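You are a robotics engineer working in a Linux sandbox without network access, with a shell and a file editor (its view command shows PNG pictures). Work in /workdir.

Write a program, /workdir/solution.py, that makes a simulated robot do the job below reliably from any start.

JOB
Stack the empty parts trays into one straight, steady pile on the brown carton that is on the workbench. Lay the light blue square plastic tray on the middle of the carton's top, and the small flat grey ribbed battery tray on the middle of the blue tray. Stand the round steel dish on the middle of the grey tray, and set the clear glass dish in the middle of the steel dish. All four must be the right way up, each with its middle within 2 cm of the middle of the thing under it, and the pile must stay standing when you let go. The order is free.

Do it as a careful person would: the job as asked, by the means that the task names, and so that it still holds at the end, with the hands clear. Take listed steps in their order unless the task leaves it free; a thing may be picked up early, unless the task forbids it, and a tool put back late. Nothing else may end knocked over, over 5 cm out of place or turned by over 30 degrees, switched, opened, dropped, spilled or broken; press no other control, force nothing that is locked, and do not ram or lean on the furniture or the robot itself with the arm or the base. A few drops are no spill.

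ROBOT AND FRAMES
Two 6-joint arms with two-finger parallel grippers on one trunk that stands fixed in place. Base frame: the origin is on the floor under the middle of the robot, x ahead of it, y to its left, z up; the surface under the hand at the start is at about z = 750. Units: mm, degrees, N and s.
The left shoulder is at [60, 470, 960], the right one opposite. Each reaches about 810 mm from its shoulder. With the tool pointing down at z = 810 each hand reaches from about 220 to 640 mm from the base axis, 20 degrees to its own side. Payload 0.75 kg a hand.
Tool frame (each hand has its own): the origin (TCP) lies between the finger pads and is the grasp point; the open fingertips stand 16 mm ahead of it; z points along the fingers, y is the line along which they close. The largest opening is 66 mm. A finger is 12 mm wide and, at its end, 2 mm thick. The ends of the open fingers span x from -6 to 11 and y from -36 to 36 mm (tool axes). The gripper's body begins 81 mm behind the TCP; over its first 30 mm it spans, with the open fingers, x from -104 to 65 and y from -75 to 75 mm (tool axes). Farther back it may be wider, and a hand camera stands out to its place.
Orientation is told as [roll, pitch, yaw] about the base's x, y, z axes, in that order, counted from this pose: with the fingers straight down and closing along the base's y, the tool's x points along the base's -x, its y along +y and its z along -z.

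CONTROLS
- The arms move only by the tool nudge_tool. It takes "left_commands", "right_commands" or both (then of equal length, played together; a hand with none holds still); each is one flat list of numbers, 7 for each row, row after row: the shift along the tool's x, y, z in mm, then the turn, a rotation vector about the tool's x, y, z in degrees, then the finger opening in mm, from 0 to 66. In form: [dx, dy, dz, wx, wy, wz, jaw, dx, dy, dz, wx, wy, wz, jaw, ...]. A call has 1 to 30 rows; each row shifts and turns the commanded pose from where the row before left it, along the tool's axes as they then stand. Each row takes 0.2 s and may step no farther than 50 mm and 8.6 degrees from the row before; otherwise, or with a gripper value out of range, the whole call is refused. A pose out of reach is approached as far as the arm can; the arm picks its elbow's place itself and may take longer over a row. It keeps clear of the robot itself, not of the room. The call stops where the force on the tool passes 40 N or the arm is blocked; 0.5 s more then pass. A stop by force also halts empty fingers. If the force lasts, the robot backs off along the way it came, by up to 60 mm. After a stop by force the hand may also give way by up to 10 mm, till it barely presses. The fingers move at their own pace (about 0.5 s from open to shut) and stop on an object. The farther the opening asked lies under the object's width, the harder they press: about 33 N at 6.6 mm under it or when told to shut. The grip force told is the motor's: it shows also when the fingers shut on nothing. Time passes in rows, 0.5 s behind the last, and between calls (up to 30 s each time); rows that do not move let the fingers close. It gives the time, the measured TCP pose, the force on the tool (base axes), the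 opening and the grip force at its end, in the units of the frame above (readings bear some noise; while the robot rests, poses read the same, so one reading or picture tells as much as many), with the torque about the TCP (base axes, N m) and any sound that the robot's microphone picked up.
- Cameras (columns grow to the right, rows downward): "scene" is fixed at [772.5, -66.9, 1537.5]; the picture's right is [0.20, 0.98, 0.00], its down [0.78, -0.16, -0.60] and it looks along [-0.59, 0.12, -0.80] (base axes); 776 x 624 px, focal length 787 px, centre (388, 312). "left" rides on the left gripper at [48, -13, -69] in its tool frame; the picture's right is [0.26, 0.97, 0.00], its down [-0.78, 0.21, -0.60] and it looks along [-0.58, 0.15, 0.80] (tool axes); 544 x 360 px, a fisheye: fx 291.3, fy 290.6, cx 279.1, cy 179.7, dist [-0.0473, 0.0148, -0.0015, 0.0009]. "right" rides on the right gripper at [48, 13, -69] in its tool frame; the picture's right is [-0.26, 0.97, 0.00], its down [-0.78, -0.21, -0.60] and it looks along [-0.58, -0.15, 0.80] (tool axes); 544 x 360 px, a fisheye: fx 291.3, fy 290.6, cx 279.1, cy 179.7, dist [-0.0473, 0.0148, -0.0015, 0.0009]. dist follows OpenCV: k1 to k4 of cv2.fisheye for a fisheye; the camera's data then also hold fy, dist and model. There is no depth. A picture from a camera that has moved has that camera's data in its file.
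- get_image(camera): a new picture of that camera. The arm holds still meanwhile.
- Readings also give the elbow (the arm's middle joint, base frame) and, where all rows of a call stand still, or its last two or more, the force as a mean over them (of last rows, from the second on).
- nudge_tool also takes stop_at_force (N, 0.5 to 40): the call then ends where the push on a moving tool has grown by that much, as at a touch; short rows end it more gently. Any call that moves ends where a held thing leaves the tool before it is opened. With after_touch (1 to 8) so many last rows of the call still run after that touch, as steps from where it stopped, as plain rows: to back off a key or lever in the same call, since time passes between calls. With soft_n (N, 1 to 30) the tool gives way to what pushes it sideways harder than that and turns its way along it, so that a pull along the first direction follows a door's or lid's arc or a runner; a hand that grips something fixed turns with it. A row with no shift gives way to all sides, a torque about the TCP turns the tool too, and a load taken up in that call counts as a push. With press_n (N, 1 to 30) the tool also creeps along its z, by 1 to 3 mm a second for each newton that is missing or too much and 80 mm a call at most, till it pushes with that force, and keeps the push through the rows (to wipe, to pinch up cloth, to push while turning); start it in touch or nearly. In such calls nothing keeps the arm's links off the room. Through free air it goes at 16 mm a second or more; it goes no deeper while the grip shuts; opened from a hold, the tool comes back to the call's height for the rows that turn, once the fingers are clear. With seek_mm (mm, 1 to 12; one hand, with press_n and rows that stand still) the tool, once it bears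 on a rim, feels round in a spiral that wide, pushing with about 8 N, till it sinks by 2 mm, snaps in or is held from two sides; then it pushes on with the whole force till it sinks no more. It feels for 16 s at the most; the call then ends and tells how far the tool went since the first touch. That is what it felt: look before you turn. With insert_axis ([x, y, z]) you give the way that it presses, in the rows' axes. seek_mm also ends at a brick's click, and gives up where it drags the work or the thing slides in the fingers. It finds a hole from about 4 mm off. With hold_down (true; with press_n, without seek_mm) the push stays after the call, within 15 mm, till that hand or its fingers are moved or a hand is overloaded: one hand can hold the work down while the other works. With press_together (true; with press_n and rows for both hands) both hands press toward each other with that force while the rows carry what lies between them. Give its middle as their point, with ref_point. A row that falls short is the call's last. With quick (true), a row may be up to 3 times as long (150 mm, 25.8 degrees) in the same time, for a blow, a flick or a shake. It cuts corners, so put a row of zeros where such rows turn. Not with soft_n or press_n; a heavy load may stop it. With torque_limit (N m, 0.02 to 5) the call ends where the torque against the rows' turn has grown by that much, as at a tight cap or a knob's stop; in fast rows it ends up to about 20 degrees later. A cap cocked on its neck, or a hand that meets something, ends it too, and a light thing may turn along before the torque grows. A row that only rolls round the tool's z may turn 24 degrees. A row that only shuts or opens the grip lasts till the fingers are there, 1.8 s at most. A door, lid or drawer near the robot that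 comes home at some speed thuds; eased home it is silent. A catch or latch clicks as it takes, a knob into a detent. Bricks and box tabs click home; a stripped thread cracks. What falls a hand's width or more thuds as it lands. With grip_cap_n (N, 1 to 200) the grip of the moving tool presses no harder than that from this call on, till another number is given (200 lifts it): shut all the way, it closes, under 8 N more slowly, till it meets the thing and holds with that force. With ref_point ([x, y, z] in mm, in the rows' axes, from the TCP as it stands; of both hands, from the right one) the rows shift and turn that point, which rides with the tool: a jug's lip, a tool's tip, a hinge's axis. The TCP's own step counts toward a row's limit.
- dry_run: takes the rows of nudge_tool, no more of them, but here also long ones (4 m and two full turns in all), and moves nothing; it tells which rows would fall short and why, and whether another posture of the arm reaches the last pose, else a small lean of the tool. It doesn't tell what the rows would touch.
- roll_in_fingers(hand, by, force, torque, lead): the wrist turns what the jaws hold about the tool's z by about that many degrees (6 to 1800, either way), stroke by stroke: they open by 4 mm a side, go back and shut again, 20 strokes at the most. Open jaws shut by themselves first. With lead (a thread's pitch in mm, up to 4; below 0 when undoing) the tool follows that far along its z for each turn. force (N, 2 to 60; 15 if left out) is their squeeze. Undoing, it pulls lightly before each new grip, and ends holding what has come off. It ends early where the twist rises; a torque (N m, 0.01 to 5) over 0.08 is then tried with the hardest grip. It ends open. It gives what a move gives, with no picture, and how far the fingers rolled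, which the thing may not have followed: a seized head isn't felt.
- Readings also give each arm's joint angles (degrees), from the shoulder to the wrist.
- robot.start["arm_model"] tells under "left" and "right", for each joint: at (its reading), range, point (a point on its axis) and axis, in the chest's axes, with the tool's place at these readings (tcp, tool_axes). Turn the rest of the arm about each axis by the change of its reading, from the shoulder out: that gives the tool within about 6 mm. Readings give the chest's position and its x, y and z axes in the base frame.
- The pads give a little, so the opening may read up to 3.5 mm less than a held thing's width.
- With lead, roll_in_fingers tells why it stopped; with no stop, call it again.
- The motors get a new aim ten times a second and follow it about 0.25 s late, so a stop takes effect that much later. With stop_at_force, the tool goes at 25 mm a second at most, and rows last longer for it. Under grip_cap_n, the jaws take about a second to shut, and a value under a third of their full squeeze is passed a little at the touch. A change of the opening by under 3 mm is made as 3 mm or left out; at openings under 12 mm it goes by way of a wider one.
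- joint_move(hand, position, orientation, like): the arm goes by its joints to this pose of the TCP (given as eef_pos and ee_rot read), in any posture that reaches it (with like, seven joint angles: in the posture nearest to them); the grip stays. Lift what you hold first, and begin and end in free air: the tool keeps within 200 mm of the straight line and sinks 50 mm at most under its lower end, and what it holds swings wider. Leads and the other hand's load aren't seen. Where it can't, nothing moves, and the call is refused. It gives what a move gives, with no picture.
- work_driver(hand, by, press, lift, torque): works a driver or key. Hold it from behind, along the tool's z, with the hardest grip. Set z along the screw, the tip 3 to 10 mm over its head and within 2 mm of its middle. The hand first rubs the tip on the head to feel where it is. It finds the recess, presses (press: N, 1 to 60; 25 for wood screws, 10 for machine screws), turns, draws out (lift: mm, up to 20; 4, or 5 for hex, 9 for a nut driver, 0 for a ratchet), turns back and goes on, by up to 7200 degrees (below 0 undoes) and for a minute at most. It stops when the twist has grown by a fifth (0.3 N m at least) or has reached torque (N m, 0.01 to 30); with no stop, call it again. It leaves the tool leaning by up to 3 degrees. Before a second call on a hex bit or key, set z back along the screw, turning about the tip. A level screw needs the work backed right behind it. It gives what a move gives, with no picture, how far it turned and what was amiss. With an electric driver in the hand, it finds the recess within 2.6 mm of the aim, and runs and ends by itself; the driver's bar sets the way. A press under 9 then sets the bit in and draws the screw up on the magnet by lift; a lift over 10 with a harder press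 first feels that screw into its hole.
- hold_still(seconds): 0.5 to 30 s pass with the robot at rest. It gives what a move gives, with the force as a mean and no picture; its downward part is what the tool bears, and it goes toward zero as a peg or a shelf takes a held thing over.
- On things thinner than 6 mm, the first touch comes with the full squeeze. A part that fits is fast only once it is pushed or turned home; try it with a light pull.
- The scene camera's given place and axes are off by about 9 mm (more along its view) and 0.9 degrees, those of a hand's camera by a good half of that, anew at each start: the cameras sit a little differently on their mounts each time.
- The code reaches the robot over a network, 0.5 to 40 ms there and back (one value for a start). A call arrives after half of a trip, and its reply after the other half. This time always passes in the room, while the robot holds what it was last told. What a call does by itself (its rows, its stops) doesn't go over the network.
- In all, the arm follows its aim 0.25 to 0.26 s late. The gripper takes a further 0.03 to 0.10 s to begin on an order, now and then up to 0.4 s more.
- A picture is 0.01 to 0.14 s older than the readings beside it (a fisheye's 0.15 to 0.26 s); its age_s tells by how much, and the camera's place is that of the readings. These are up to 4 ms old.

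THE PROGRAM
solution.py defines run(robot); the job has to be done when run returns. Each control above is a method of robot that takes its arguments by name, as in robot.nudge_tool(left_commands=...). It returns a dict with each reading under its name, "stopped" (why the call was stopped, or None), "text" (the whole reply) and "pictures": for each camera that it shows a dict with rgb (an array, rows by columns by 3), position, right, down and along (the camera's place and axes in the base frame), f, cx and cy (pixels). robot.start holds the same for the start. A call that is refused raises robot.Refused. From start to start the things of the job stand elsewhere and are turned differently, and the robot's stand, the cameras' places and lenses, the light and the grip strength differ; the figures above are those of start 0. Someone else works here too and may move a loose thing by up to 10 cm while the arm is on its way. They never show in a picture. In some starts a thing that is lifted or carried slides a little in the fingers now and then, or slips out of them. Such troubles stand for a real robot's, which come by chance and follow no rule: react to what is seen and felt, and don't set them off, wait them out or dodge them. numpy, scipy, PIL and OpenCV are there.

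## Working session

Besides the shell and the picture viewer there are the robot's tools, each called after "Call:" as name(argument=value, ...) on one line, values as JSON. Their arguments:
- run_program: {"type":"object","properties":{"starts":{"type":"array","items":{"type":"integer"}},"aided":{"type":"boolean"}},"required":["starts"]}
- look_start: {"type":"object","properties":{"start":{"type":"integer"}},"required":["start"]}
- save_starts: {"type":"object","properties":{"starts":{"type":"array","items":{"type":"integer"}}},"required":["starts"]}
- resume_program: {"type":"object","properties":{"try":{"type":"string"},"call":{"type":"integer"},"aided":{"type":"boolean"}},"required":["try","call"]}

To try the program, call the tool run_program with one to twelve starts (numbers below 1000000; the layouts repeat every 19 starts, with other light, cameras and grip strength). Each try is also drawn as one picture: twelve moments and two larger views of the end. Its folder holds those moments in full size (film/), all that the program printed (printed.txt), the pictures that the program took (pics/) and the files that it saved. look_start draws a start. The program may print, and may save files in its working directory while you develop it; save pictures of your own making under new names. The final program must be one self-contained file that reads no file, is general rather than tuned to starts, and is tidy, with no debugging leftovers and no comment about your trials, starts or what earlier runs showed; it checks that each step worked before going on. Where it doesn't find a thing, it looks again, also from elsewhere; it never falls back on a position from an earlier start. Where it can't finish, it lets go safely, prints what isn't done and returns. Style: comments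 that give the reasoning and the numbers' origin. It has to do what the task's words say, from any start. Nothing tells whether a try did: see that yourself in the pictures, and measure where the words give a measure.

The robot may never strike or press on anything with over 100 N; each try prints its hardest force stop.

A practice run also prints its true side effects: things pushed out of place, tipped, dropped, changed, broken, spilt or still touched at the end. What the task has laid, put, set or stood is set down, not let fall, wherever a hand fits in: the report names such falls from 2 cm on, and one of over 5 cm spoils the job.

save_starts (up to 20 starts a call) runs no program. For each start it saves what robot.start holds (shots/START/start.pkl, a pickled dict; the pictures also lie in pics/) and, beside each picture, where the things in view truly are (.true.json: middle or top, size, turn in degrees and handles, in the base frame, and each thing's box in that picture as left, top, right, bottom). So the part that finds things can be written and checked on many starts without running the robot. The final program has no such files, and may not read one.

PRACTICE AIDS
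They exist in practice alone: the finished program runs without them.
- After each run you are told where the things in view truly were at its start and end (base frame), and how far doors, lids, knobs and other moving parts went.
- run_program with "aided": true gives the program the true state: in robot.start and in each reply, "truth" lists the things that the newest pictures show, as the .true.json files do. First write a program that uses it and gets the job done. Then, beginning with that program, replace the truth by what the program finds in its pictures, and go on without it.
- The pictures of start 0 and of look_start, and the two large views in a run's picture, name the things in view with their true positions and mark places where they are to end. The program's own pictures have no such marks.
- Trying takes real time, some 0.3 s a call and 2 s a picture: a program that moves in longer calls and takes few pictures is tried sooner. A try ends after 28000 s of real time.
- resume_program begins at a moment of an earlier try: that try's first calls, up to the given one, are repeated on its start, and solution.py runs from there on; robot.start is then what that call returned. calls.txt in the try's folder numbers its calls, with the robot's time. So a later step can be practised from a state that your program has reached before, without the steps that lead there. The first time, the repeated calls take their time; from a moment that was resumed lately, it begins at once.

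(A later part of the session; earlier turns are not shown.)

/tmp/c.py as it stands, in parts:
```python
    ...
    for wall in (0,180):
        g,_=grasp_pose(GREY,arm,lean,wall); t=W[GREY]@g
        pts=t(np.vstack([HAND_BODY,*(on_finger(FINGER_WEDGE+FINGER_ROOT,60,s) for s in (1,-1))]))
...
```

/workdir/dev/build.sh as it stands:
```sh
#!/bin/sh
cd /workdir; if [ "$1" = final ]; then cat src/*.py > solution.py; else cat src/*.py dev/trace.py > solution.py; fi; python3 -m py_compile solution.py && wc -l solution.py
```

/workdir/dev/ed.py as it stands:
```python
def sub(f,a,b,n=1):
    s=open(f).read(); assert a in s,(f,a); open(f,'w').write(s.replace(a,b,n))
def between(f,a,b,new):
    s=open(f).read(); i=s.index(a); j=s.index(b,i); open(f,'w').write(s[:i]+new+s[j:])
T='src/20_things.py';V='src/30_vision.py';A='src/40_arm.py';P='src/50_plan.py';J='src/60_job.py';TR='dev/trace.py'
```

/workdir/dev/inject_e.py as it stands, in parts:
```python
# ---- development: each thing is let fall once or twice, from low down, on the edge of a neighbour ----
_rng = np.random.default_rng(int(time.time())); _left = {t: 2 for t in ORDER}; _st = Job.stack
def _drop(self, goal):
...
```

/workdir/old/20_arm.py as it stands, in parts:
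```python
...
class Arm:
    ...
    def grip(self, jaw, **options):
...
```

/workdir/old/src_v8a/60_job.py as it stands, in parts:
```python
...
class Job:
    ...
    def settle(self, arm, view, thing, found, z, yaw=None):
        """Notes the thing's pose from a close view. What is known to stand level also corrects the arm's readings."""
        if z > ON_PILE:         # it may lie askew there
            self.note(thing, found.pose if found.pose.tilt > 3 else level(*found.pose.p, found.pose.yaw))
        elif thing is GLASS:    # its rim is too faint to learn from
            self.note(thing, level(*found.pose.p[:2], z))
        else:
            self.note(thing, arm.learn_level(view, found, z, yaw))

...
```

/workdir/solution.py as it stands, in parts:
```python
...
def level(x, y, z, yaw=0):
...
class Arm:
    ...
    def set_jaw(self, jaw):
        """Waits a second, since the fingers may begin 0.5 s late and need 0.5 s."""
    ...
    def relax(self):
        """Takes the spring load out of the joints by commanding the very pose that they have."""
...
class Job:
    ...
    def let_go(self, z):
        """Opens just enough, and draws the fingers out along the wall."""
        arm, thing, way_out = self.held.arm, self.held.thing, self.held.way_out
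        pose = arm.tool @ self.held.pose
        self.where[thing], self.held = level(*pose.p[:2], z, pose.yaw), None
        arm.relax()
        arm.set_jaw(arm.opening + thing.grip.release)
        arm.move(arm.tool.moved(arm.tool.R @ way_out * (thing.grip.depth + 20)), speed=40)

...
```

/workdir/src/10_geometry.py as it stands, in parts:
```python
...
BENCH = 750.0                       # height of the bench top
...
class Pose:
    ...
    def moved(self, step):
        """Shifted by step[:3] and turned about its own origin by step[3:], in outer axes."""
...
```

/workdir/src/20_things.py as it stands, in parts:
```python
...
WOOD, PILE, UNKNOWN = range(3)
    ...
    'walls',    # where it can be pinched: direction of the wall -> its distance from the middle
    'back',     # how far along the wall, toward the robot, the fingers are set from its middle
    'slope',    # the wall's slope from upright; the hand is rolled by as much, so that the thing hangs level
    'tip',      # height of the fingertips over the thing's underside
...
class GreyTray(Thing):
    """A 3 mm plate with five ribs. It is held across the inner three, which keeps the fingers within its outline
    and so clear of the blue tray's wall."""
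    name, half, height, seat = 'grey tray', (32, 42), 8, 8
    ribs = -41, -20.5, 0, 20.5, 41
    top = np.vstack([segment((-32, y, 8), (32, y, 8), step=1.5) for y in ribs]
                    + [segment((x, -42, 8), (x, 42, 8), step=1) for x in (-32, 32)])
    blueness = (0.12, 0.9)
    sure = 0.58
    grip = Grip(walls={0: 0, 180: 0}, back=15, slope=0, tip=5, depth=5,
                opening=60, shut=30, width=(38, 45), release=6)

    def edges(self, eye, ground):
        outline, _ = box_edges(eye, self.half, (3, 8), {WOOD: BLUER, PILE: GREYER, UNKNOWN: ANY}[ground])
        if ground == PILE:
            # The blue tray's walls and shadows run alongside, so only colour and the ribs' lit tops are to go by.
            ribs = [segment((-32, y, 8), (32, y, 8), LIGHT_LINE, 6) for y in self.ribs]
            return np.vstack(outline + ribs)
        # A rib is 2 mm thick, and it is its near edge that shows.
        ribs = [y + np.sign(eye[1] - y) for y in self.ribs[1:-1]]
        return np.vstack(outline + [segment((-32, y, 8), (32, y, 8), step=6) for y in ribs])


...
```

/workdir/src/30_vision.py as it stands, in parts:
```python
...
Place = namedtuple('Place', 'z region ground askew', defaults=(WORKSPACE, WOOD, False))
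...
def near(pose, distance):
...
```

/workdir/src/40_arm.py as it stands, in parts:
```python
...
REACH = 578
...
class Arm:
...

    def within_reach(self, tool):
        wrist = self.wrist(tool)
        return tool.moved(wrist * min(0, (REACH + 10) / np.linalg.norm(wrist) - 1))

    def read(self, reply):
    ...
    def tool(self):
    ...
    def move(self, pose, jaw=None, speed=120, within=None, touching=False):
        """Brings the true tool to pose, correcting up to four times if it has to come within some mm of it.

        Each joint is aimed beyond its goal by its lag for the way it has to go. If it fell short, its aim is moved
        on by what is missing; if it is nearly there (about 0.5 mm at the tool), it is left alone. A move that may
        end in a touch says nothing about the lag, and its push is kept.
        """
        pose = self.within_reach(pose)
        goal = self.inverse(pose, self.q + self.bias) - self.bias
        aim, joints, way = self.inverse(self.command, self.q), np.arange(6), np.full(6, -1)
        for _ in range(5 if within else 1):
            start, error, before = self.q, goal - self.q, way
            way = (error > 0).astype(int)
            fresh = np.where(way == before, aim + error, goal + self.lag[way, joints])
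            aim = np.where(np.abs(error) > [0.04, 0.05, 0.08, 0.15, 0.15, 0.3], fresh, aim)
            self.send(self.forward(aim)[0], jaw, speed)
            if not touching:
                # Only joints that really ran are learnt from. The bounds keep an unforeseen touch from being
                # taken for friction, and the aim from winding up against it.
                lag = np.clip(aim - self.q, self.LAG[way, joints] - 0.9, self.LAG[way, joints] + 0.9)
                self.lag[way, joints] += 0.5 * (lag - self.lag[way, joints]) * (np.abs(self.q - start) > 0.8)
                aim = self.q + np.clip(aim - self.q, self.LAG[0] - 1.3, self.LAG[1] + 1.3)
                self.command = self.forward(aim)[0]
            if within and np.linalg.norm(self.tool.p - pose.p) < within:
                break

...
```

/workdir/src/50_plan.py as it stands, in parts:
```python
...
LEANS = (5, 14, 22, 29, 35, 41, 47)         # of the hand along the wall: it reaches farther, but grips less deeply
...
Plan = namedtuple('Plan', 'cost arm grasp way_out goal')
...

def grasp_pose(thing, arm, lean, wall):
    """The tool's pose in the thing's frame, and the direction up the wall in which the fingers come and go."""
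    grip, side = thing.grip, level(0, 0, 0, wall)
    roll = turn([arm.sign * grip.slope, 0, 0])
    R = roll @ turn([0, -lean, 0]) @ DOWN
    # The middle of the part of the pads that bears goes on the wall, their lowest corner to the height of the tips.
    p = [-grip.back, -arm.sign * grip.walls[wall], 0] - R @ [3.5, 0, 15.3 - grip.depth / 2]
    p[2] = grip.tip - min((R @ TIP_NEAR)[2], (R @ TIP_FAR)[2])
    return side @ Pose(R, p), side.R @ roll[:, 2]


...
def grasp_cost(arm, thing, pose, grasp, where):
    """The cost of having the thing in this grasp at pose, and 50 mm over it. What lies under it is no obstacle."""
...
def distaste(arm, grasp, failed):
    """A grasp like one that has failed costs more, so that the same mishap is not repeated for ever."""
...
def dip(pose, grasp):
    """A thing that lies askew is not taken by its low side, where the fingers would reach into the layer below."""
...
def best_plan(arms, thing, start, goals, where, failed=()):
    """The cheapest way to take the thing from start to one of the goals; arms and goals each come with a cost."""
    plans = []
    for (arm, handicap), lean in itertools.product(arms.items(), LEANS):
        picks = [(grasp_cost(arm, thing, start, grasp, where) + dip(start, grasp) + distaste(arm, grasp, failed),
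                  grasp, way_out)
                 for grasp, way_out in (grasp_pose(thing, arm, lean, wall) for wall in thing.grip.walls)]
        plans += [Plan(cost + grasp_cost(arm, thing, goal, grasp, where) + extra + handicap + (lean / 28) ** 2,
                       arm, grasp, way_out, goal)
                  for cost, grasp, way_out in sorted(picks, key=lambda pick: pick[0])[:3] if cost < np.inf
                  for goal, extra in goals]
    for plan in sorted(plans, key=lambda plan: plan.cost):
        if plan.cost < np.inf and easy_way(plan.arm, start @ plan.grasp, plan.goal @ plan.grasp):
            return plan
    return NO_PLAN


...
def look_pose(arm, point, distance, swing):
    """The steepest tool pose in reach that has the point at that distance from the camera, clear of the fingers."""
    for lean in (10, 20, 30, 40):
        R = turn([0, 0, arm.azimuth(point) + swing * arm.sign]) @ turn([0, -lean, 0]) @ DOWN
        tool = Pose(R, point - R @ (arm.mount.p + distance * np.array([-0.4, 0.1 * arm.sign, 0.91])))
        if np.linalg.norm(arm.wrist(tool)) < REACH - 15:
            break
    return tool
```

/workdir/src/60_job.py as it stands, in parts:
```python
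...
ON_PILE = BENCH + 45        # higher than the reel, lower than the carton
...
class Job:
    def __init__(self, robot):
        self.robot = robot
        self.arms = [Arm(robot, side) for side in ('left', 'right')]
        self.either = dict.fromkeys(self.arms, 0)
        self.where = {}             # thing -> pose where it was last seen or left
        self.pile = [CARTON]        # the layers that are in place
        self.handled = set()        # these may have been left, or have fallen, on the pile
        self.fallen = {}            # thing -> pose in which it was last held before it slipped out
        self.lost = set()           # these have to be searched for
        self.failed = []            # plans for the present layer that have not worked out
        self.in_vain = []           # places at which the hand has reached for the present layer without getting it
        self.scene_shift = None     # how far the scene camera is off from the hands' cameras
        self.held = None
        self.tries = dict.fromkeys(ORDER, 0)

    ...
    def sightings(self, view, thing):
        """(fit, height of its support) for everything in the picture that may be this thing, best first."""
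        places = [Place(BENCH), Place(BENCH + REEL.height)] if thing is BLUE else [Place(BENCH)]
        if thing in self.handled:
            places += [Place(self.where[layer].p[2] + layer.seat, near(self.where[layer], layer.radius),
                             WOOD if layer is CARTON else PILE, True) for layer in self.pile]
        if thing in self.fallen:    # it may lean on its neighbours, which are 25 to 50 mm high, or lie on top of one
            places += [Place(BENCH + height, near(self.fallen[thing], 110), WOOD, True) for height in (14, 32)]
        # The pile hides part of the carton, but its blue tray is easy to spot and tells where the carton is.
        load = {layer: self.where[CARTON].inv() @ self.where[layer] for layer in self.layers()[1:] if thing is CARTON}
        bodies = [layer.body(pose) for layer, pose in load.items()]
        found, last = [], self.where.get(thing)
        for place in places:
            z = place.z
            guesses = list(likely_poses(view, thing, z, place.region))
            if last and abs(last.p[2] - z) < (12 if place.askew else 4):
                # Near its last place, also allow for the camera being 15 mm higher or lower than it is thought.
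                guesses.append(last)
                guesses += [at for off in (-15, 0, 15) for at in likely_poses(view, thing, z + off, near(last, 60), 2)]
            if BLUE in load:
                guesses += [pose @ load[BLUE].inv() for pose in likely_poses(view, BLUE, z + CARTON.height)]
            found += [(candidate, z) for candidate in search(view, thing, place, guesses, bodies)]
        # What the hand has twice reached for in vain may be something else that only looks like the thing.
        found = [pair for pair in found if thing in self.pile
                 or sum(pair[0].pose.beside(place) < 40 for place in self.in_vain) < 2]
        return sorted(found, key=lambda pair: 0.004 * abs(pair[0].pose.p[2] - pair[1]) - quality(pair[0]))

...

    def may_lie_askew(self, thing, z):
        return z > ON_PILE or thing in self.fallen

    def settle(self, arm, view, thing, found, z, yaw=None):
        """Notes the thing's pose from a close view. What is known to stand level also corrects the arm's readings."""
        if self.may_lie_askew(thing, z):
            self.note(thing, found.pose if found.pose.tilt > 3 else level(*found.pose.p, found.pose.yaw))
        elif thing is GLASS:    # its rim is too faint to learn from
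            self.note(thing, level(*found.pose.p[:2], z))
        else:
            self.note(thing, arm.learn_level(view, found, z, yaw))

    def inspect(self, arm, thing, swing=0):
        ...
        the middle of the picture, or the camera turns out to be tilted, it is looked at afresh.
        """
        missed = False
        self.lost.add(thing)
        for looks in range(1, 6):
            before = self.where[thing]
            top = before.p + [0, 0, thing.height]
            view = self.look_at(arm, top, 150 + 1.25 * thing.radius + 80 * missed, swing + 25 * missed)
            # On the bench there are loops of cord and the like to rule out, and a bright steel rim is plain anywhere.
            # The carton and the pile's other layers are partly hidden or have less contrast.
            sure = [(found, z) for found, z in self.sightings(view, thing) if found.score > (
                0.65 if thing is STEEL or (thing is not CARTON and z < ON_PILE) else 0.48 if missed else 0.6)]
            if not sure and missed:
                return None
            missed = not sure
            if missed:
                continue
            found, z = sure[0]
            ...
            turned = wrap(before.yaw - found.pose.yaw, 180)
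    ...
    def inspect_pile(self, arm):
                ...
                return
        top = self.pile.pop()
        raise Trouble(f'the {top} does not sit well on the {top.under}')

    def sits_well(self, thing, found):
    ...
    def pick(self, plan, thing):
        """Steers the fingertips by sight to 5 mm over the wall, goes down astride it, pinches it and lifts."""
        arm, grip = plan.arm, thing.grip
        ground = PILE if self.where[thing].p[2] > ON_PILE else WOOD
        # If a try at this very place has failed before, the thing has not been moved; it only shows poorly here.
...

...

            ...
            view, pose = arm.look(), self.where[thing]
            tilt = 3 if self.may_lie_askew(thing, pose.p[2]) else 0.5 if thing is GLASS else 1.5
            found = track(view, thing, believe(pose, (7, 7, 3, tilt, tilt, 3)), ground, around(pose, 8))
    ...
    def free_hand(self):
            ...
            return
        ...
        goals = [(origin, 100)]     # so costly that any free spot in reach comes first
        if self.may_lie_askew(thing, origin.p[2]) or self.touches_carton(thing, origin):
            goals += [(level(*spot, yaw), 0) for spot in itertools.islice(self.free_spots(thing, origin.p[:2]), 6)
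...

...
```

```bash
cd /workdir; python3 - <<'E'
exec(open('dev/ed.py').read())
sub(A,'''    def within_reach(self, tool):
        wrist = self.wrist(tool)
        return tool.moved(wrist * min(0, (REACH + 10) / np.linalg.norm(wrist) - 1))
''','''    def within_reach(self, tool, reach):
        wrist = self.wrist(tool)
        return tool.moved(wrist * min(0, reach / np.linalg.norm(wrist) - 1))
''')
sub(A,"pose = self.within_reach(pose)","pose = self.within_reach(pose, REACH + 10)")
sub(P,"""            break
    return tool
""","""            break
    return arm.within_reach(tool, REACH - 15)
""")
sub(P,"def grasp_pose(thing, arm, lean, wall):","def grasp_pose(thing, arm, lean, back, wall):")
sub(P,"p = [-grip.back, ","p = [-back, ")
between(P,"    for (arm, handicap), lean in itertools.product(arms.items(), LEANS):","    for plan in sorted(plans","""    for (arm, handicap), lean, back in itertools.product(arms.items(), LEANS, thing.grip.backs):
        awkward = handicap + (lean / 28) ** 2 + (thing.grip.backs[0] - back) / 5
        picks = [(grasp_cost(arm, thing, start, grasp, where) + dip(start, grasp) + distaste(arm, grasp, failed),
                  grasp, way_out)
                 for grasp, way_out in (grasp_pose(thing, arm, lean, back, wall) for wall in thing.grip.walls)]
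        plans += [Plan(cost + grasp_cost(arm, thing, goal, grasp, where) + extra + awkward, arm, grasp, way_out, goal)
                  for cost, grasp, way_out in sorted(picks, key=lambda pick: pick[0])[:3] if cost < np.inf
                  for goal, extra in goals]
""")
sub(T,"    'back',     # how far along the wall, toward the robot, the fingers are set from its middle\n",
      "    'backs',    # how far along the wall, toward the camera, the fingers may be set from its middle; best first\n")
sub(T,"back=0,","backs=[0],",5)
sub(T,"back=15,","backs=[15, -10],")
# astray
s=open(J).read().replace('self.fallen','self.astray'); open(J,'w').write(s)
between(J,"        self.handled = set() ","        self.lost = set()","""        self.handled = set()        # these are no longer where they stood at the start
        self.astray = {}            # thing -> where it slipped out or sat badly; around there it may lie anyhow
""")
between(J,"        if thing in self.handled:\n            places","        # The pile hides part","""        if thing in self.astray:    # on the pile, on a neighbour, or leaning on one; they are 25 to 50 mm high
            places += [Place(self.where[layer].p[2] + layer.seat, near(self.where[layer], layer.radius),
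                             UNKNOWN if layer is CARTON else PILE, True) for layer in self.pile]
            places += [Place(BENCH + height, near(self.astray[thing], 110), UNKNOWN, True) for height in (14, 32)]
""")
sub(J,'''    def may_lie_askew(self, thing, z):
        return z > ON_PILE or thing in self.astray

''','')
sub(J,"        if self.may_lie_askew(thing, z):\n","        if thing in self.astray:\n")
sub(J,"tilt = 3 if self.may_lie_askew(thing, pose.p[2]) else 0.5","tilt = 3 if thing in self.astray else 0.5")
sub(J,"if self.may_lie_askew(thing, origin.p[2]) or self.touches","if thing in self.astray or self.touches")
sub(J,"ground = PILE if self.where[thing].p[2] > ON_PILE else WOOD","ground = PILE if self.where[thing].p[2] > ON_PILE else UNKNOWN if thing in self.astray else WOOD")
sub(J,"""        top = self.pile.pop()
""","""        top = self.pile.pop()
        self.astray[top] = self.where[top]
""")
sub(J,"""            # On the bench there are loops of cord and the like to rule out, and a bright steel rim is plain anywhere.
            # The carton and the pile's other layers are partly hidden or have less contrast.
""","""            # On the bench there are loops of cord and the like to rule out, and on the pile one dish's rim might pass
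            # for the other's. The carton, and the trays on the pile, are partly hidden or have less contrast.
""")
sub(J,"0.65 if thing is STEEL or (","0.65 if thing.round or (")
E
grep -n "handled\|astray" src/*.py | cut -c1-150; sh dev/build.sh; sed -i 's/grasp_pose(GREY,arm,lean,wall)/grasp_pose(GREY,arm,lean,-10,wall)/' /tmp/c.py; python3 /tmp/c.py | head -4
```

```text
src/60_job.py:30:        self.handled = set()        # these are no longer where they stood at the start
src/60_job.py:31:        self.astray = {}            # thing -> where it slipped out or sat badly; around there it may lie anyhow
src/60_job.py:103:        if thing in self.astray:    # on the pile, on a neighbour, or leaning on one; they are 25 to 50 mm high
src/60_job.py:106:            places += [Place(BENCH + height, near(self.astray[thing], 110), UNKNOWN, True) for height in (14, 32)]
src/60_job.py:133:        if thing is BLUE and thing not in self.handled and pose.p[2] > BENCH + 30:
src/60_job.py:173:        if thing in self.astray:
src/60_job.py:209:                for other in set(self.where) - {thing} - self.handled:
src/60_job.py:236:        self.astray[top] = self.where[top]
src/60_job.py:298:        ground = PILE if self.where[thing].p[2] > ON_PILE else UNKNOWN if thing in self.astray else WOOD
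src/60_job.py:312:            tilt = 3 if thing in self.astray else 0.5 if thing is GLASS else 1.5
src/60_job.py:325:        self.handled.add(thing)
src/60_job.py:529:            self.astray[thing], self.held = self.held.arm.tool @ self.held.pose, None
src/60_job.py:533:        if thing in self.astray or self.touches_carton(thing, origin):
1524 solution.py
left 5 0 [565.  -2.  75. 163.] inf gap 14.9 [ 22. -57. -31.]
left 5 180 [556.   2.  63. -19.] 1.1 gap 4.1 [ 22.  57. -31.]
left 22 0 [624.  -6. 111. 163.] inf gap 19.7 [  0. -57. -60.]
left 22 180 [498.  13.  35. -30.] 0.2 gap -1.4 [ 29.  57. -40.]
```

```bash
cd /workdir; python3 - <<'E'
exec(open('dev/ed.py').read())
sub(J,"        self.astray[top] = self.where[top]\n","")
sub(J,"# thing -> where it slipped out or sat badly; around there it may lie anyhow","# thing -> where it slipped out or was left on the pile; it may lie askew near there")
sub(J,"""        self.where[thing], self.held = level(*pose.p[:2], z, pose.yaw), None
        arm.relax()
        arm.set_jaw(arm.opening + thing.grip.release)
""","""        if z > ON_PILE:
            self.astray[thing] = pose
        arm.relax()
        arm.set_jaw(arm.opening + thing.grip.release)
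        self.where[thing], self.held = level(*pose.p[:2], z, pose.yaw), None
""")
sub(T,"backs=[15, -10],","backs=[15, -15],")
E
sh dev/build.sh; sed -i 's/_left = {t: 2 for t in ORDER}/_left = {BLUE: 1, GREY: 3, STEEL: 1, GLASS: 0}/' dev/inject_e.py
cat > dev/inject_f.py <<'E'


# ---- development: the grey tray is gripped beyond its middle ----
GREY.grip = GREY.grip._replace(backs=[-15])
E
cat dev/inject_f.py >> solution.py
```

```text
1525 solution.py
```

Call:
run_program(starts=[204,208,212], aided=true)

```text
start 204: the program ran to its end; ended at 188 s after 138 calls; force stops 0; side effects: none; picture: runs/037_start204/film.png
truly, at the start (base frame, mm): board holder middle [450.0, 270.0, 797.0], turned 180.0 degrees; sensor board carton middle [436.0, 83.0, 775.0], turned 176.0 degrees; battery tray middle [361.0, -81.0, 754.0], turned 180.0 degrees; steel parts dish middle [459.0, -323.0, 763.0], turned 33.0 degrees; glass dish middle [301.0, 45.0, 766.0], turned 87.0 degrees; wire reel middle [450.0, 270.0, 770.0], turned 180.0 degrees; solder wire dispenser middle [536.0, -128.0, 758.0], turned 2.0 degrees; cross screwdriver middle [640.0, 185.0, 765.0], turned -175.0 degrees; controller board middle [620.0, 0.0, 758.0], turned -83.0 degrees; sensor board middle [620.0, -130.0, 756.0], turned -96.0 degrees; antistatic brush middle [722.0, 110.0, 756.0], turned -172.0 degrees; soldering iron cord middle [621.0, -338.0, 757.0]; fume extractor switch middle [753.0, -163.0, 883.0], turned to -12.0 degrees (shut -12.0, open 12.0); soldering iron middle [727.0, -240.0, 794.0], turned -90.0 degrees
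truly, at the end (base frame, mm): board holder middle [437.0, 83.0, 807.0], turned 146.0 degrees; sensor board carton middle [436.0, 83.0, 775.0], turned 176.0 degrees; battery tray middle [436.0, 83.0, 813.0], turned -123.0 degrees; steel parts dish middle [435.0, 83.0, 830.0], turned 141.0 degrees; glass dish middle [434.0, 83.0, 848.0], turned 25.0 degrees; wire reel middle [450.0, 270.0, 770.0], turned -180.0 degrees; cartridge fuse middle [545.0, -500.0, 753.0], turned -11.0 degrees; cartridge fuse middle [545.0, -550.0, 753.0], turned -11.0 degrees; magnifying glass middle [620.0, 500.0, 759.0], turned -160.0 degrees; soldering iron cord middle [621.0, -338.0, 757.0]; usb stick middle [588.0, -591.0, 754.0], turned -110.0 degrees; solder wire dispenser middle [536.0, -128.0, 758.0], turned 2.0 degrees; rechargeable battery middle [650.0, -440.0, 757.0], turned 180.0 degrees; leather desk pad middle [424.0, -738.0, 751.0], turned -179.0 degrees; rechargeable battery middle [630.0, -630.0, 757.0], turned 180.0 degrees; rechargeable battery middle [650.0, -600.0, 757.0], turned 180.0 degrees
truly, parts that move: fume extractor switch turns from -12 (shut) to 12 (open) degrees: -12 at the start, -12 to -12 on the way, -12 at the end; extractor rotor turns from 0 (shut) to 360 (open) degrees: 0 at the start, 0 to 0 on the way, 0 at the end; temperature knob turns from 0 (shut) to 240 (open) degrees: 0 at the start, 0 to 0 on the way, 0 at the end

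start 208: the program ran to its end; ended at 236 s after 164 calls; force stops 0; side effects: none; picture: runs/037_start208/film.png
truly, at the start (base frame, mm): board holder middle [500.0, 320.0, 797.0], turned 180.0 degrees; sensor board carton middle [444.0, 76.0, 775.0], turned 89.0 degrees; battery tray middle [412.0, -94.0, 754.0], turned 180.0 degrees; steel parts dish middle [448.0, -278.0, 763.0], turned -87.0 degrees; glass dish middle [374.0, 256.0, 766.0], turned -60.0 degrees; wire reel middle [500.0, 320.0, 770.0], turned 180.0 degrees; solder wire dispenser middle [586.0, -78.0, 758.0], turned 2.0 degrees; sensor board middle [670.0, -80.0, 756.0], turned -96.0 degrees; controller board middle [670.0, 50.0, 758.0], turned -83.0 degrees
truly, at the end (base frame, mm): board holder middle [444.0, 77.0, 807.0], turned 134.0 degrees; sensor board carton middle [444.0, 76.0, 775.0], turned 89.0 degrees; battery tray middle [441.0, 81.0, 813.0], turned -135.0 degrees; steel parts dish middle [444.0, 78.0, 830.0], turned 18.0 degrees; glass dish middle [444.0, 78.0, 848.0], turned -115.0 degrees; wire reel middle [500.0, 320.0, 770.0], turned 180.0 degrees; red test probe middle [381.0, -830.0, 756.0], turned -87.0 degrees; black test probe middle [410.0, -817.0, 756.0], turned -85.0 degrees; leather desk pad middle [474.0, -688.0, 751.0], turned -179.0 degrees; blue hook-up wire middle [463.0, -834.0, 777.0]; red hook-up wire middle [467.0, -837.0, 780.0]; black hook-up wire middle [469.0, -837.0, 777.0]; orange hook-up wire middle [475.0, -839.0, 774.0]; debug adapter middle [516.0, -763.0, 766.0], turned -180.0 degrees; teal hook-up wire middle [478.0, -840.0, 771.0]; ribbon cable middle [514.0, -787.0, 766.0], turned to -0.0 degrees (shut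 0.0, open 80.0)
truly, parts that move: ribbon cable turns from 0 (shut) to 80 (open) degrees: -0 at the start, -0 to -0 on the way, -0 at the end; fume extractor switch turns from -12 (shut) to 12 (open) degrees: -12 at the start, -12 to -12 on the way, -12 at the end; temperature knob turns from 0 (shut) to 240 (open) degrees: 0 at the start, 0 to 0 on the way, 0 at the end; soldering station switch turns from -12 (shut) to 12 (open) degrees: -12 at the start, -12 to -12 on the way, -12 at the end; extractor rotor turns from 0 (shut) to 360 (open) degrees: 0 at the start, 0 to 0 on the way, 0 at the end

start 212: the program ran to its end; ended at 247 s after 175 calls; force stops 0; side effects: none; picture: runs/037_start212/film.png
truly, at the start (base frame, mm): board holder middle [550.0, 270.0, 797.0], turned 180.0 degrees; sensor board carton middle [523.0, 53.0, 775.0], turned 139.0 degrees; battery tray middle [527.0, -216.0, 754.0], turned 180.0 degrees; steel parts dish middle [407.0, -294.0, 763.0], turned -4.0 degrees; glass dish middle [403.0, 245.0, 766.0], turned -119.0 degrees; solder wire dispenser middle [636.0, -128.0, 758.0], turned 2.0 degrees; sensor board middle [720.0, -130.0, 756.0], turned -96.0 degrees; soldering iron cord middle [721.0, -338.0, 757.0]
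truly, at the end (base frame, mm): board holder middle [523.0, 55.0, 807.0], turned 139.0 degrees; sensor board carton middle [523.0, 53.0, 775.0], turned 139.0 degrees; battery tray middle [523.0, 54.0, 813.0], turned -131.0 degrees; steel parts dish middle [524.0, 54.0, 830.0], turned 122.0 degrees; glass dish middle [525.0, 54.0, 848.0], turned 157.0 degrees; wire reel middle [550.0, 270.0, 770.0], turned 180.0 degrees; cartridge fuse middle [645.0, -500.0, 753.0], turned -11.0 degrees; cartridge fuse middle [645.0, -550.0, 753.0], turned -11.0 degrees
truly, parts that move: fume extractor switch turns from -12 (shut) to 12 (open) degrees: -12 at the start, -12 to -12 on the way, -12 at the end; extractor rotor turns from 0 (shut) to 360 (open) degrees: 0 at the start, 0 to 0 on the way, 0 at the end
```

```bash
cd /workdir; sh dev/build.sh && cat dev/inject_e.py >> solution.py
```

```text
1525 solution.py
```

Call:
run_program(starts=[213,240,216,207,229], aided=true)

```text
start 213: the program ran to its end; ended at 1394 s after 512 calls; force stops 0; side effects: none; picture: runs/038_start213/film.png
truly, at the start (base frame, mm): board holder middle [400.0, 370.0, 797.0], turned 180.0 degrees; sensor board carton middle [370.0, 130.0, 775.0], turned -102.0 degrees; battery tray middle [269.0, -7.0, 754.0], turned 180.0 degrees; steel parts dish middle [251.0, -191.0, 763.0], turned -163.0 degrees; glass dish middle [306.0, 264.0, 766.0], turned -14.0 degrees; wire reel middle [400.0, 370.0, 770.0], turned 180.0 degrees; solder wire dispenser middle [486.0, -28.0, 758.0], turned 2.0 degrees; sensor board middle [570.0, -30.0, 756.0], turned -96.0 degrees; controller board middle [570.0, 100.0, 758.0], turned -83.0 degrees; fume extractor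 switch middle [703.0, -63.0, 883.0], turned to -12.0 degrees (shut -12.0, open 12.0); soldering iron middle [677.0, -140.0, 794.0], turned -90.0 degrees; soldering iron cord middle [571.0, -238.0, 757.0]; cross screwdriver middle [590.0, 285.0, 765.0], turned -175.0 degrees; extractor rotor middle [728.0, -20.0, 815.0], turned to 0.0 degrees (shut 0.0, open 360.0); fume extractor middle [735.0, -20.0, 824.0], turned -90.0 degrees; magnifying glass middle [570.0, 600.0, 759.0], turned -160.0 degrees
truly, at the end (base frame, mm): board holder middle [369.0, 130.0, 807.0], turned 168.0 degrees; sensor board carton middle [370.0, 128.0, 775.0], turned -102.0 degrees; battery tray middle [476.0, 87.0, 754.0], turned 162.0 degrees; steel parts dish middle [251.0, -191.0, 763.0], turned -163.0 degrees; glass dish middle [306.0, 264.0, 766.0], turned -14.0 degrees; cartridge fuse middle [495.0, -400.0, 753.0], turned -11.0 degrees; cartridge fuse middle [495.0, -450.0, 753.0], turned -11.0 degrees; usb stick middle [539.0, -491.0, 754.0], turned -110.0 degrees; leather desk pad middle [374.0, -638.0, 751.0], turned -179.0 degrees; rechargeable battery middle [600.0, -340.0, 757.0], turned 180.0 degrees; rechargeable battery middle [580.0, -530.0, 757.0], turned 180.0 degrees; rechargeable battery middle [600.0, -500.0, 757.0], turned 180.0 degrees; soldering iron cord middle [571.0, -238.0, 757.0]; debug adapter middle [416.0, -713.0, 766.0], turned -180.0 degrees; ribbon cable middle [414.0, -737.0, 766.0], turned to -0.0 degrees (shut 0.0, open 80.0); wire reel middle [400.0, 370.0, 770.0], turned 180.0 degrees
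truly, parts that move: fume extractor switch turns from -12 (shut) to 12 (open) degrees: -12 at the start, -12 to -12 on the way, -12 at the end; extractor rotor turns from 0 (shut) to 360 (open) degrees: 0 at the start, 0 to 0 on the way, 0 at the end; temperature knob turns from 0 (shut) to 240 (open) degrees: 0 at the start, 0 to 0 on the way, 0 at the end; soldering station switch turns from -12 (shut) to 12 (open) degrees: -12 at the start, -12 to -12 on the way, -12 at the end; ribbon cable turns from 0 (shut) to 80 (open) degrees: -0 at the start, -0 to -0 on the way, -0 at the end
Trouble: injected.
Trouble: injected.
Trouble: the grey tray is no longer under the hand.
Trouble: the grey tray is no longer under the hand.
Trouble: the grey tray is no longer under the hand.
Trouble: the grey tray is not where it was last seen.
Trouble: the grey tray is not where it was last seen.
Trouble: the grey tray is not where it was last seen.
Trouble: the grey tray is not where it was last seen.
Trouble: the grey tray is not where it was last seen.
Trouble: the grey tray is not where it was last seen.
Not done: the grey tray is not on the middle of the blue tray.
Not done: the steel dish is not on the middle of the grey tray.
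Not done: the glass dish is not on the middle of the steel dish.

start 240: the program ran to its end; ended at 438 s after 228 calls; force stops 0; side effects: cell tray tipped; cell tray doesn't lie flat; picture: runs/038_start240/film.png
truly, at the start (base frame, mm): board holder middle [400.0, 270.0, 797.0], turned 180.0 degrees; sensor board carton middle [332.0, 79.0, 775.0], turned -89.0 degrees; battery tray middle [283.0, -163.0, 754.0], turned 180.0 degrees; steel parts dish middle [333.0, -339.0, 763.0], turned -108.0 degrees; glass dish middle [286.0, 246.0, 766.0], turned -4.0 degrees; solder wire dispenser middle [486.0, -128.0, 758.0], turned 2.0 degrees; wire reel middle [400.0, 270.0, 770.0], turned 180.0 degrees; sensor board middle [570.0, -130.0, 756.0], turned -96.0 degrees; controller board middle [570.0, 0.0, 758.0], turned -83.0 degrees; fume extractor switch middle [703.0, -163.0, 883.0], turned to -12.0 degrees (shut -12.0, open 12.0); cross screwdriver middle [590.0, 185.0, 765.0], turned -175.0 degrees; soldering iron cord middle [571.0, -338.0, 757.0]; soldering iron middle [677.0, -240.0, 794.0], turned -90.0 degrees
truly, at the end (base frame, mm): board holder middle [331.0, 84.0, 807.0], turned 179.0 degrees; sensor board carton middle [332.0, 79.0, 775.0], turned -89.0 degrees; battery tray middle [301.0, -12.0, 779.0], turned -179.0 degrees; steel parts dish middle [331.0, -341.0, 763.0], turned -103.0 degrees; glass dish middle [286.0, 246.0, 766.0], turned -3.0 degrees; wire reel middle [400.0, 270.0, 770.0], turned -180.0 degrees; leather desk pad middle [374.0, -738.0, 751.0], turned -179.0 degrees; magnifying glass middle [570.0, 500.0, 759.0], turned -160.0 degrees; black test probe middle [310.0, -867.0, 756.0],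 turned -85.0 degrees; red test probe middle [281.0, -880.0, 756.0], turned -87.0 degrees; debug adapter middle [416.0, -813.0, 766.0], turned -180.0 degrees; blue hook-up wire middle [363.0, -884.0, 777.0]; red hook-up wire middle [367.0, -887.0, 780.0]; ribbon cable middle [414.0, -837.0, 766.0], turned to -0.0 degrees (shut 0.0, open 80.0); black hook-up wire middle [369.0, -887.0, 777.0]; orange hook-up wire middle [375.0, -889.0, 774.0]
truly, parts that move: fume extractor switch turns from -12 (shut) to 12 (open) degrees: -12 at the start, -12 to -12 on the way, -12 at the end; ribbon cable turns from 0 (shut) to 80 (open) degrees: 0 at the start, 0 to 0 on the way, -0 at the end; temperature knob turns from 0 (shut) to 240 (open) degrees: 0 at the start, 0 to 0 on the way, 0 at the end; extractor rotor turns from 0 (shut) to 360 (open) degrees: 0 at the start, 0 to 0 on the way, 0 at the end; ribbon cable turns from 0 (shut) to 80 (open) degrees: -0 at the start, -0 to -0 on the way, -0 at the end; ribbon cable turns from 0 (shut) to 80 (open) degrees: -0.1 at the start, -0.1 to -0.1 on the way, -0.1 at the end
Trouble: injected.
Trouble: injected.
Trouble: the right arm's move ended early (stopped in row 7 (right hand): the held thing left the tool; the commanded pose is now the measured one).
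Trouble: injected.
Trouble: injected.
Trouble: neither arm can take the grey tray to the pile.
Trouble: neither arm can take the grey tray to the pile.
Trouble: neither arm can take the grey tray to the pile.
Trouble: neither arm can take the grey tray to the pile.
Trouble: neither arm can take the grey tray to the pile.
Trouble: neither arm can take the grey tray to the pile.
Not done: the grey tray is not on the middle of the blue tray.
Not done: the steel dish is not on the middle of the grey tray.
Not done: the glass dish is not on the middle of the steel dish.

start 216: the program ran to its end; ended at 476 s after 256 calls; force stops 0; side effects: cell tray doesn't lie flat; picture: runs/038_start216/film.png
truly, at the start (base frame, mm): board holder middle [450.0, 320.0, 797.0], turned 180.0 degrees; sensor board carton middle [424.0, 33.0, 775.0], turned 2.0 degrees; battery tray middle [477.0, -158.0, 754.0], turned 180.0 degrees; steel parts dish middle [301.0, -91.0, 763.0], turned -86.0 degrees; glass dish middle [323.0, 282.0, 766.0], turned -69.0 degrees; wire reel middle [450.0, 320.0, 770.0], turned 180.0 degrees; solder wire dispenser middle [536.0, -78.0, 758.0], turned 2.0 degrees; sensor board middle [620.0, -80.0, 756.0], turned -96.0 degrees; cross screwdriver middle [640.0, 235.0, 765.0], turned -175.0 degrees; controller board middle [620.0, 50.0, 758.0], turned -83.0 degrees; soldering iron cord middle [621.0, -288.0, 757.0]; fume extractor switch middle [753.0, -113.0, 883.0], turned to -12.0 degrees (shut -12.0, open 12.0); soldering iron middle [727.0, -190.0, 794.0], turned -90.0 degrees; magnifying glass middle [620.0, 550.0, 759.0], turned -160.0 degrees
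truly, at the end (base frame, mm): board holder middle [426.0, 33.0, 807.0], turned -58.0 degrees; sensor board carton middle [424.0, 33.0, 775.0], turned 2.0 degrees; battery tray middle [332.0, -21.0, 769.0], turned -166.0 degrees; steel parts dish middle [301.0, -91.0, 763.0], turned -85.0 degrees; glass dish middle [323.0, 282.0, 766.0], turned -69.0 degrees; wire reel middle [450.0, 320.0, 770.0], turned 180.0 degrees; cartridge fuse middle [545.0, -450.0, 753.0], turned -11.0 degrees; cartridge fuse middle [545.0, -500.0, 753.0], turned -11.0 degrees; leather desk pad middle [424.0, -688.0, 751.0], turned -179.0 degrees; usb stick middle [589.0, -541.0, 754.0], turned -110.0 degrees; magnifying glass middle [620.0, 550.0, 759.0], turned -160.0 degrees; soldering iron cord middle [621.0, -288.0, 757.0]; rechargeable battery middle [650.0, -390.0, 757.0], turned 180.0 degrees; rechargeable battery middle [630.0, -580.0, 757.0], turned 180.0 degrees; rechargeable battery middle [650.0, -550.0, 757.0], turned 180.0 degrees; cross screwdriver middle [640.0, 235.0, 765.0], turned -175.0 degrees
truly, parts that move: fume extractor switch turns from -12 (shut) to 12 (open) degrees: -12 at the start, -12 to -12 on the way, -12 at the end; extractor rotor turns from 0 (shut) to 360 (open) degrees: 0 at the start, 0 to 0 on the way, 0 at the end; temperature knob turns from 0 (shut) to 240 (open) degrees: 0 at the start, 0 to 0 on the way, 0 at the end
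Trouble: injected.
Trouble: injected.
Trouble: neither arm can take the grey tray to the pile.
Trouble: neither arm can take the grey tray to the pile.
Trouble: neither arm can take the grey tray to the pile.
Trouble: the grey tray is no longer under the hand.
Trouble: neither arm can take the grey tray to the pile.
Trouble: injected.
Trouble: injected.
Not done: the grey tray is not on the middle of the blue tray.
Not done: the steel dish is not on the middle of the grey tray.
Not done: the glass dish is not on the middle of the steel dish.

start 207: the program ran to its end; ended at 2207 s after 659 calls; force stops 0; side effects: board tray was dropped, not set down; picture: runs/038_start207/film.png
truly, at the start (base frame, mm): board holder middle [450.0, 270.0, 797.0], turned 180.0 degrees; sensor board carton middle [486.0, 39.0, 775.0], turned 89.0 degrees; battery tray middle [399.0, -99.0, 754.0], turned 180.0 degrees; steel parts dish middle [328.0, -250.0, 763.0], turned 170.0 degrees; glass dish middle [371.0, 163.0, 766.0], turned -160.0 degrees; solder wire dispenser middle [536.0, -128.0, 758.0], turned 2.0 degrees; wire reel middle [450.0, 270.0, 770.0], turned 180.0 degrees; sensor board middle [620.0, -130.0, 756.0], turned -96.0 degrees; controller board middle [620.0, 0.0, 758.0], turned -83.0 degrees; fume extractor switch middle [753.0, -163.0, 883.0], turned to -12.0 degrees (shut -12.0, open 12.0); soldering iron cord middle [621.0, -338.0, 757.0]; cross screwdriver middle [640.0, 185.0, 765.0], turned -175.0 degrees; soldering iron middle [727.0, -240.0, 794.0], turned -90.0 degrees
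truly, at the end (base frame, mm): board holder middle [378.0, -49.0, 764.0], turned 149.0 degrees; sensor board carton middle [486.0, 39.0, 775.0], turned 89.0 degrees; battery tray middle [399.0, -99.0, 754.0], turned 180.0 degrees; steel parts dish middle [328.0, -250.0, 763.0], turned 170.0 degrees; glass dish middle [371.0, 163.0, 766.0], turned -160.0 degrees; cartridge fuse middle [545.0, -500.0, 753.0], turned -11.0 degrees; cartridge fuse middle [545.0, -550.0, 753.0], turned -11.0 degrees; soldering iron cord middle [621.0, -338.0, 757.0]; solder wire dispenser middle [536.0, -128.0, 758.0], turned 2.0 degrees; usb stick middle [588.0, -591.0, 754.0], turned -110.0 degrees; rechargeable battery middle [650.0, -440.0, 757.0], turned 180.0 degrees; leather desk pad middle [424.0, -738.0, 751.0], turned -179.0 degrees; rechargeable battery middle [630.0, -630.0, 757.0], turned 180.0 degrees; rechargeable battery middle [650.0, -600.0, 757.0], turned 180.0 degrees
truly, parts that move: fume extractor switch turns from -12 (shut) to 12 (open) degrees: -12 at the start, -12 to -12 on the way, -12 at the end; extractor rotor turns from 0 (shut) to 360 (open) degrees: 0 at the start, 0 to 0 on the way, 0 at the end; temperature knob turns from 0 (shut) to 240 (open) degrees: 0 at the start, 0 to 0 on the way, 0 at the end; soldering station switch turns from -12 (shut) to 12 (open) degrees: -12 at the start, -12 to -12 on the way, -12 at the end; ribbon cable turns from 0 (shut) to 80 (open) degrees: -0 at the start, -0 to -0 on the way, 0 at the end; ribbon cable turns from 0 (shut) to 80 (open) degrees: -0 at the start, -0 to -0 on the way, -0 at the end; ribbon cable turns from 0 (shut) to 80 (open) degrees: 0 at the start, 0 to 0 on the way, 0 at the end; ribbon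 cable turns from 0 (shut) to 80 (open) degrees: -0 at the start, -0 to -0 on the way, -0 at the end
Trouble: injected.
Trouble: the blue tray is nowhere to be seen.
Trouble: the blue tray is nowhere to be seen.
Trouble: the blue tray is nowhere to be seen.
Trouble: the blue tray is nowhere to be seen.
Trouble: the blue tray is nowhere to be seen.
Trouble: the blue tray is nowhere to be seen.
Trouble: the blue tray is not where it was last seen.
Trouble: the blue tray is nowhere to be seen.
Trouble: the blue tray is not where it was last seen.
Not done: the blue tray is not on the middle of the carton.
Not done: the grey tray is not on the middle of the blue tray.
Not done: the steel dish is not on the middle of the grey tray.
Not done: the glass dish is not on the middle of the steel dish.

start 229: the program ran to its end; ended at 650 s after 392 calls; force stops 0; side effects: none; picture: runs/038_start229/film.png
truly, at the start (base frame, mm): board holder middle [400.0, 320.0, 797.0], turned 180.0 degrees; sensor board carton middle [435.0, 67.0, 775.0], turned 92.0 degrees; battery tray middle [287.0, -80.0, 754.0], turned 180.0 degrees; steel parts dish middle [431.0, -207.0, 763.0], turned 91.0 degrees; glass dish middle [260.0, 85.0, 766.0], turned 139.0 degrees; solder wire dispenser middle [486.0, -78.0, 758.0], turned 2.0 degrees; wire reel middle [400.0, 320.0, 770.0], turned 180.0 degrees; sensor board middle [570.0, -80.0, 756.0], turned -96.0 degrees; controller board middle [570.0, 50.0, 758.0], turned -83.0 degrees; soldering iron cord middle [571.0, -288.0, 757.0]; cross screwdriver middle [590.0, 235.0, 765.0], turned -175.0 degrees; fume extractor switch middle [703.0, -113.0, 883.0], turned to -12.0 degrees (shut -12.0, open 12.0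); soldering iron middle [677.0, -190.0, 794.0], turned -90.0 degrees; antistatic brush middle [672.0, 160.0, 756.0], turned -172.0 degrees; cartridge fuse middle [495.0, -450.0, 753.0], turned -11.0 degrees; extractor rotor middle [728.0, -70.0, 815.0], turned to 0.0 degrees (shut 0.0, open 360.0)
truly, at the end (base frame, mm): board holder middle [436.0, 65.0, 807.0], turned 137.0 degrees; sensor board carton middle [436.0, 65.0, 775.0], turned 92.0 degrees; battery tray middle [432.0, 60.0, 813.0], turned 48.0 degrees; steel parts dish middle [433.0, 60.0, 830.0], turned -175.0 degrees; glass dish middle [433.0, 60.0, 848.0], turned -149.0 degrees; wire reel middle [400.0, 320.0, 770.0], turned 180.0 degrees; cartridge fuse middle [495.0, -450.0, 753.0], turned -11.0 degrees; cartridge fuse middle [495.0, -500.0, 753.0], turned -11.0 degrees; usb stick middle [539.0, -541.0, 754.0], turned -110.0 degrees; soldering iron cord middle [571.0, -288.0, 757.0]; rechargeable battery middle [600.0, -390.0, 757.0], turned 180.0 degrees; leather desk pad middle [374.0, -688.0, 751.0], turned -179.0 degrees; rechargeable battery middle [580.0, -580.0, 757.0], turned 180.0 degrees; cross screwdriver middle [590.0, 235.0, 765.0], turned -175.0 degrees; rechargeable battery middle [600.0, -550.0, 757.0], turned 180.0 degrees; solder wire dispenser middle [486.0, -78.0, 758.0], turned 2.0 degrees
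truly, parts that move: fume extractor switch turns from -12 (shut) to 12 (open) degrees: -12 at the start, -12 to -12 on the way, -12 at the end; extractor rotor turns from 0 (shut) to 360 (open) degrees: 0 at the start, 0 to 0 on the way, 0 at the end; temperature knob turns from 0 (shut) to 240 (open) degrees: 0 at the start, 0 to 0 on the way, 0 at the end; soldering station switch turns from -12 (shut) to 12 (open) degrees: -12 at the start, -12 to -12 on the way, -12 at the end
Trouble: injected.
Trouble: the grey tray is no longer under the hand.
Trouble: injected.
Trouble: injected.
Trouble: neither arm can take the grey tray to the pile.
Trouble: injected.
Trouble: injected.
```

```bash
cd /workdir; python3 dev/drops.py 038
```

```text
== 038_start207
 39 #19 PRINT INJECT drop blue tray on grey tray [377.3 -48.6 806. ] | 0.54 z782 t16.0/6 e47 | 0.57 z750 t7.7/6 e11 | 0.51 z750 t4.6/6 e17
== 038_start213
 40 #21 PRINT INJECT drop blue tray on carton [441.1 200.4 806. ] | 0.76 z782 t24.1/39 e20 | 0.78 z782 t38.2/39 e13 | 0.78 z782 t38.3/39 e13 | GRIP@#44
 137 #79 PRINT INJECT drop grey tray on carton [456. 65.6 820. ] | 0.84 z764 t6.7/0 e34 | 0.63 z800 t1.3/0 e96 | 0.60 z764 t14.4/0 e24
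== 038_start216
 38 #20 PRINT INJECT drop blue tray on carton [348.2 -0.9 806. ] | 0.56 z800 t22.7/27 e36 | 0.66 z782 t27.5/27 e6 | 0.67 z782 t28.6/27 e5 | GRIP@#43
 158 #82 PRINT INJECT drop grey tray on steel dish [ 305.8 -148. 781.  | 0.86 z764 t17.7/24 e14 | 0.77 z764 t20.2/24 e10 | 0.73 z764 t20.0/24 e10 | GRIP@#169
 359 #197 PRINT INJECT drop grey tray on steel dish [ 339.8 -150.9 781 | 0.83 z764 t15.5/21 e8 | 0.76 z764 t20.6/21 e6 | 0.77 z764 t20.0/21 e6 | GRIP@#224
 467 #252 PRINT INJECT drop grey tray on steel dish [315.7 -32.2 806.  | 
== 038_start229
 42 #23 PRINT INJECT drop blue tray on carton [401.7 122.7 806. ] | 0.71 z764 t37.6/40 e20 | 0.83 z782 t39.2/40 e2 | 0.81 z782 t38.8/40 e1 | GRIP@#47
 168 #96 PRINT INJECT drop grey tray on steel dish [ 373.9 -187.6 781. | 0.86 z764 t27.3/27 e12 | 0.81 z764 t26.2/27 e4 | 0.79 z764 t26.2/27 e4 | GRIP@#121
 263 #151 PRINT INJECT drop grey tray on steel dish [ 438.3 -262.3 781 | 0.86 z764 t24.6/24 e10 | 0.71 z764 t19.9/24 e9 | 0.78 z782 t23.2/24 e2 | GRIP@#185
 359 #213 PRINT INJECT drop grey tray on steel dish [ 440.1 -274.6 781 | 0.88 z764 t21.9/21 e10 | 0.74 z764 t17.4/21 e5 | 0.78 z782 t20.6/21 e1 | GRIP@#240
 506 #303 PRINT INJECT drop steel dish on glass dish [318.3 64.2 806.  | 0.86 z764 t29.3/29 e19 | 0.85 z782 t28.7/29 e3 | 0.85 z782 t29.0/29 e1 | GRIP@#326
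== 038_start240
 39 #22 PRINT INJECT drop blue tray on wire reel [352.6 267.2 796. ] | 0.59 z782 t6.1/7 e15 | 0.71 z782 t7.4/7 e10 | 0.72 z782 t6.7/7 e10 | GRIP@#44
 143 #79 PRINT INJECT drop grey tray on steel dish [ 321.2 -384.9 781. | 0.83 z764 t20.9/23 e10 | 0.76 z764 t21.2/23 e1 | 0.71 z764 t20.7/23 e3 | GRIP@#114
 200 #115 PRINT Trouble: the right arm's move ended early (stopped in  | 0.84 z764 t19.2/22 e10 | 0.71 z764 t21.6/22 e2 | 0.69 z764 t21.1/22 e2 | GRIP@#136
 243 #141 PRINT INJECT drop grey tray on steel dish [ 368.3 -291. 781. | 0.89 z764 t25.7/24 e10 | 0.81 z764 t24.4/24 e5 | 0.80 z764 t24.0/24 e4 | GRIP@#164
 292 #169 PRINT INJECT drop grey tray on carton [307.2 15.6 820. ] | 0.88 z764 t31.3/37 e19 | 0.76 z764 t37.1/37 e15 | 0.79 z764 t37.3/37 e12
```

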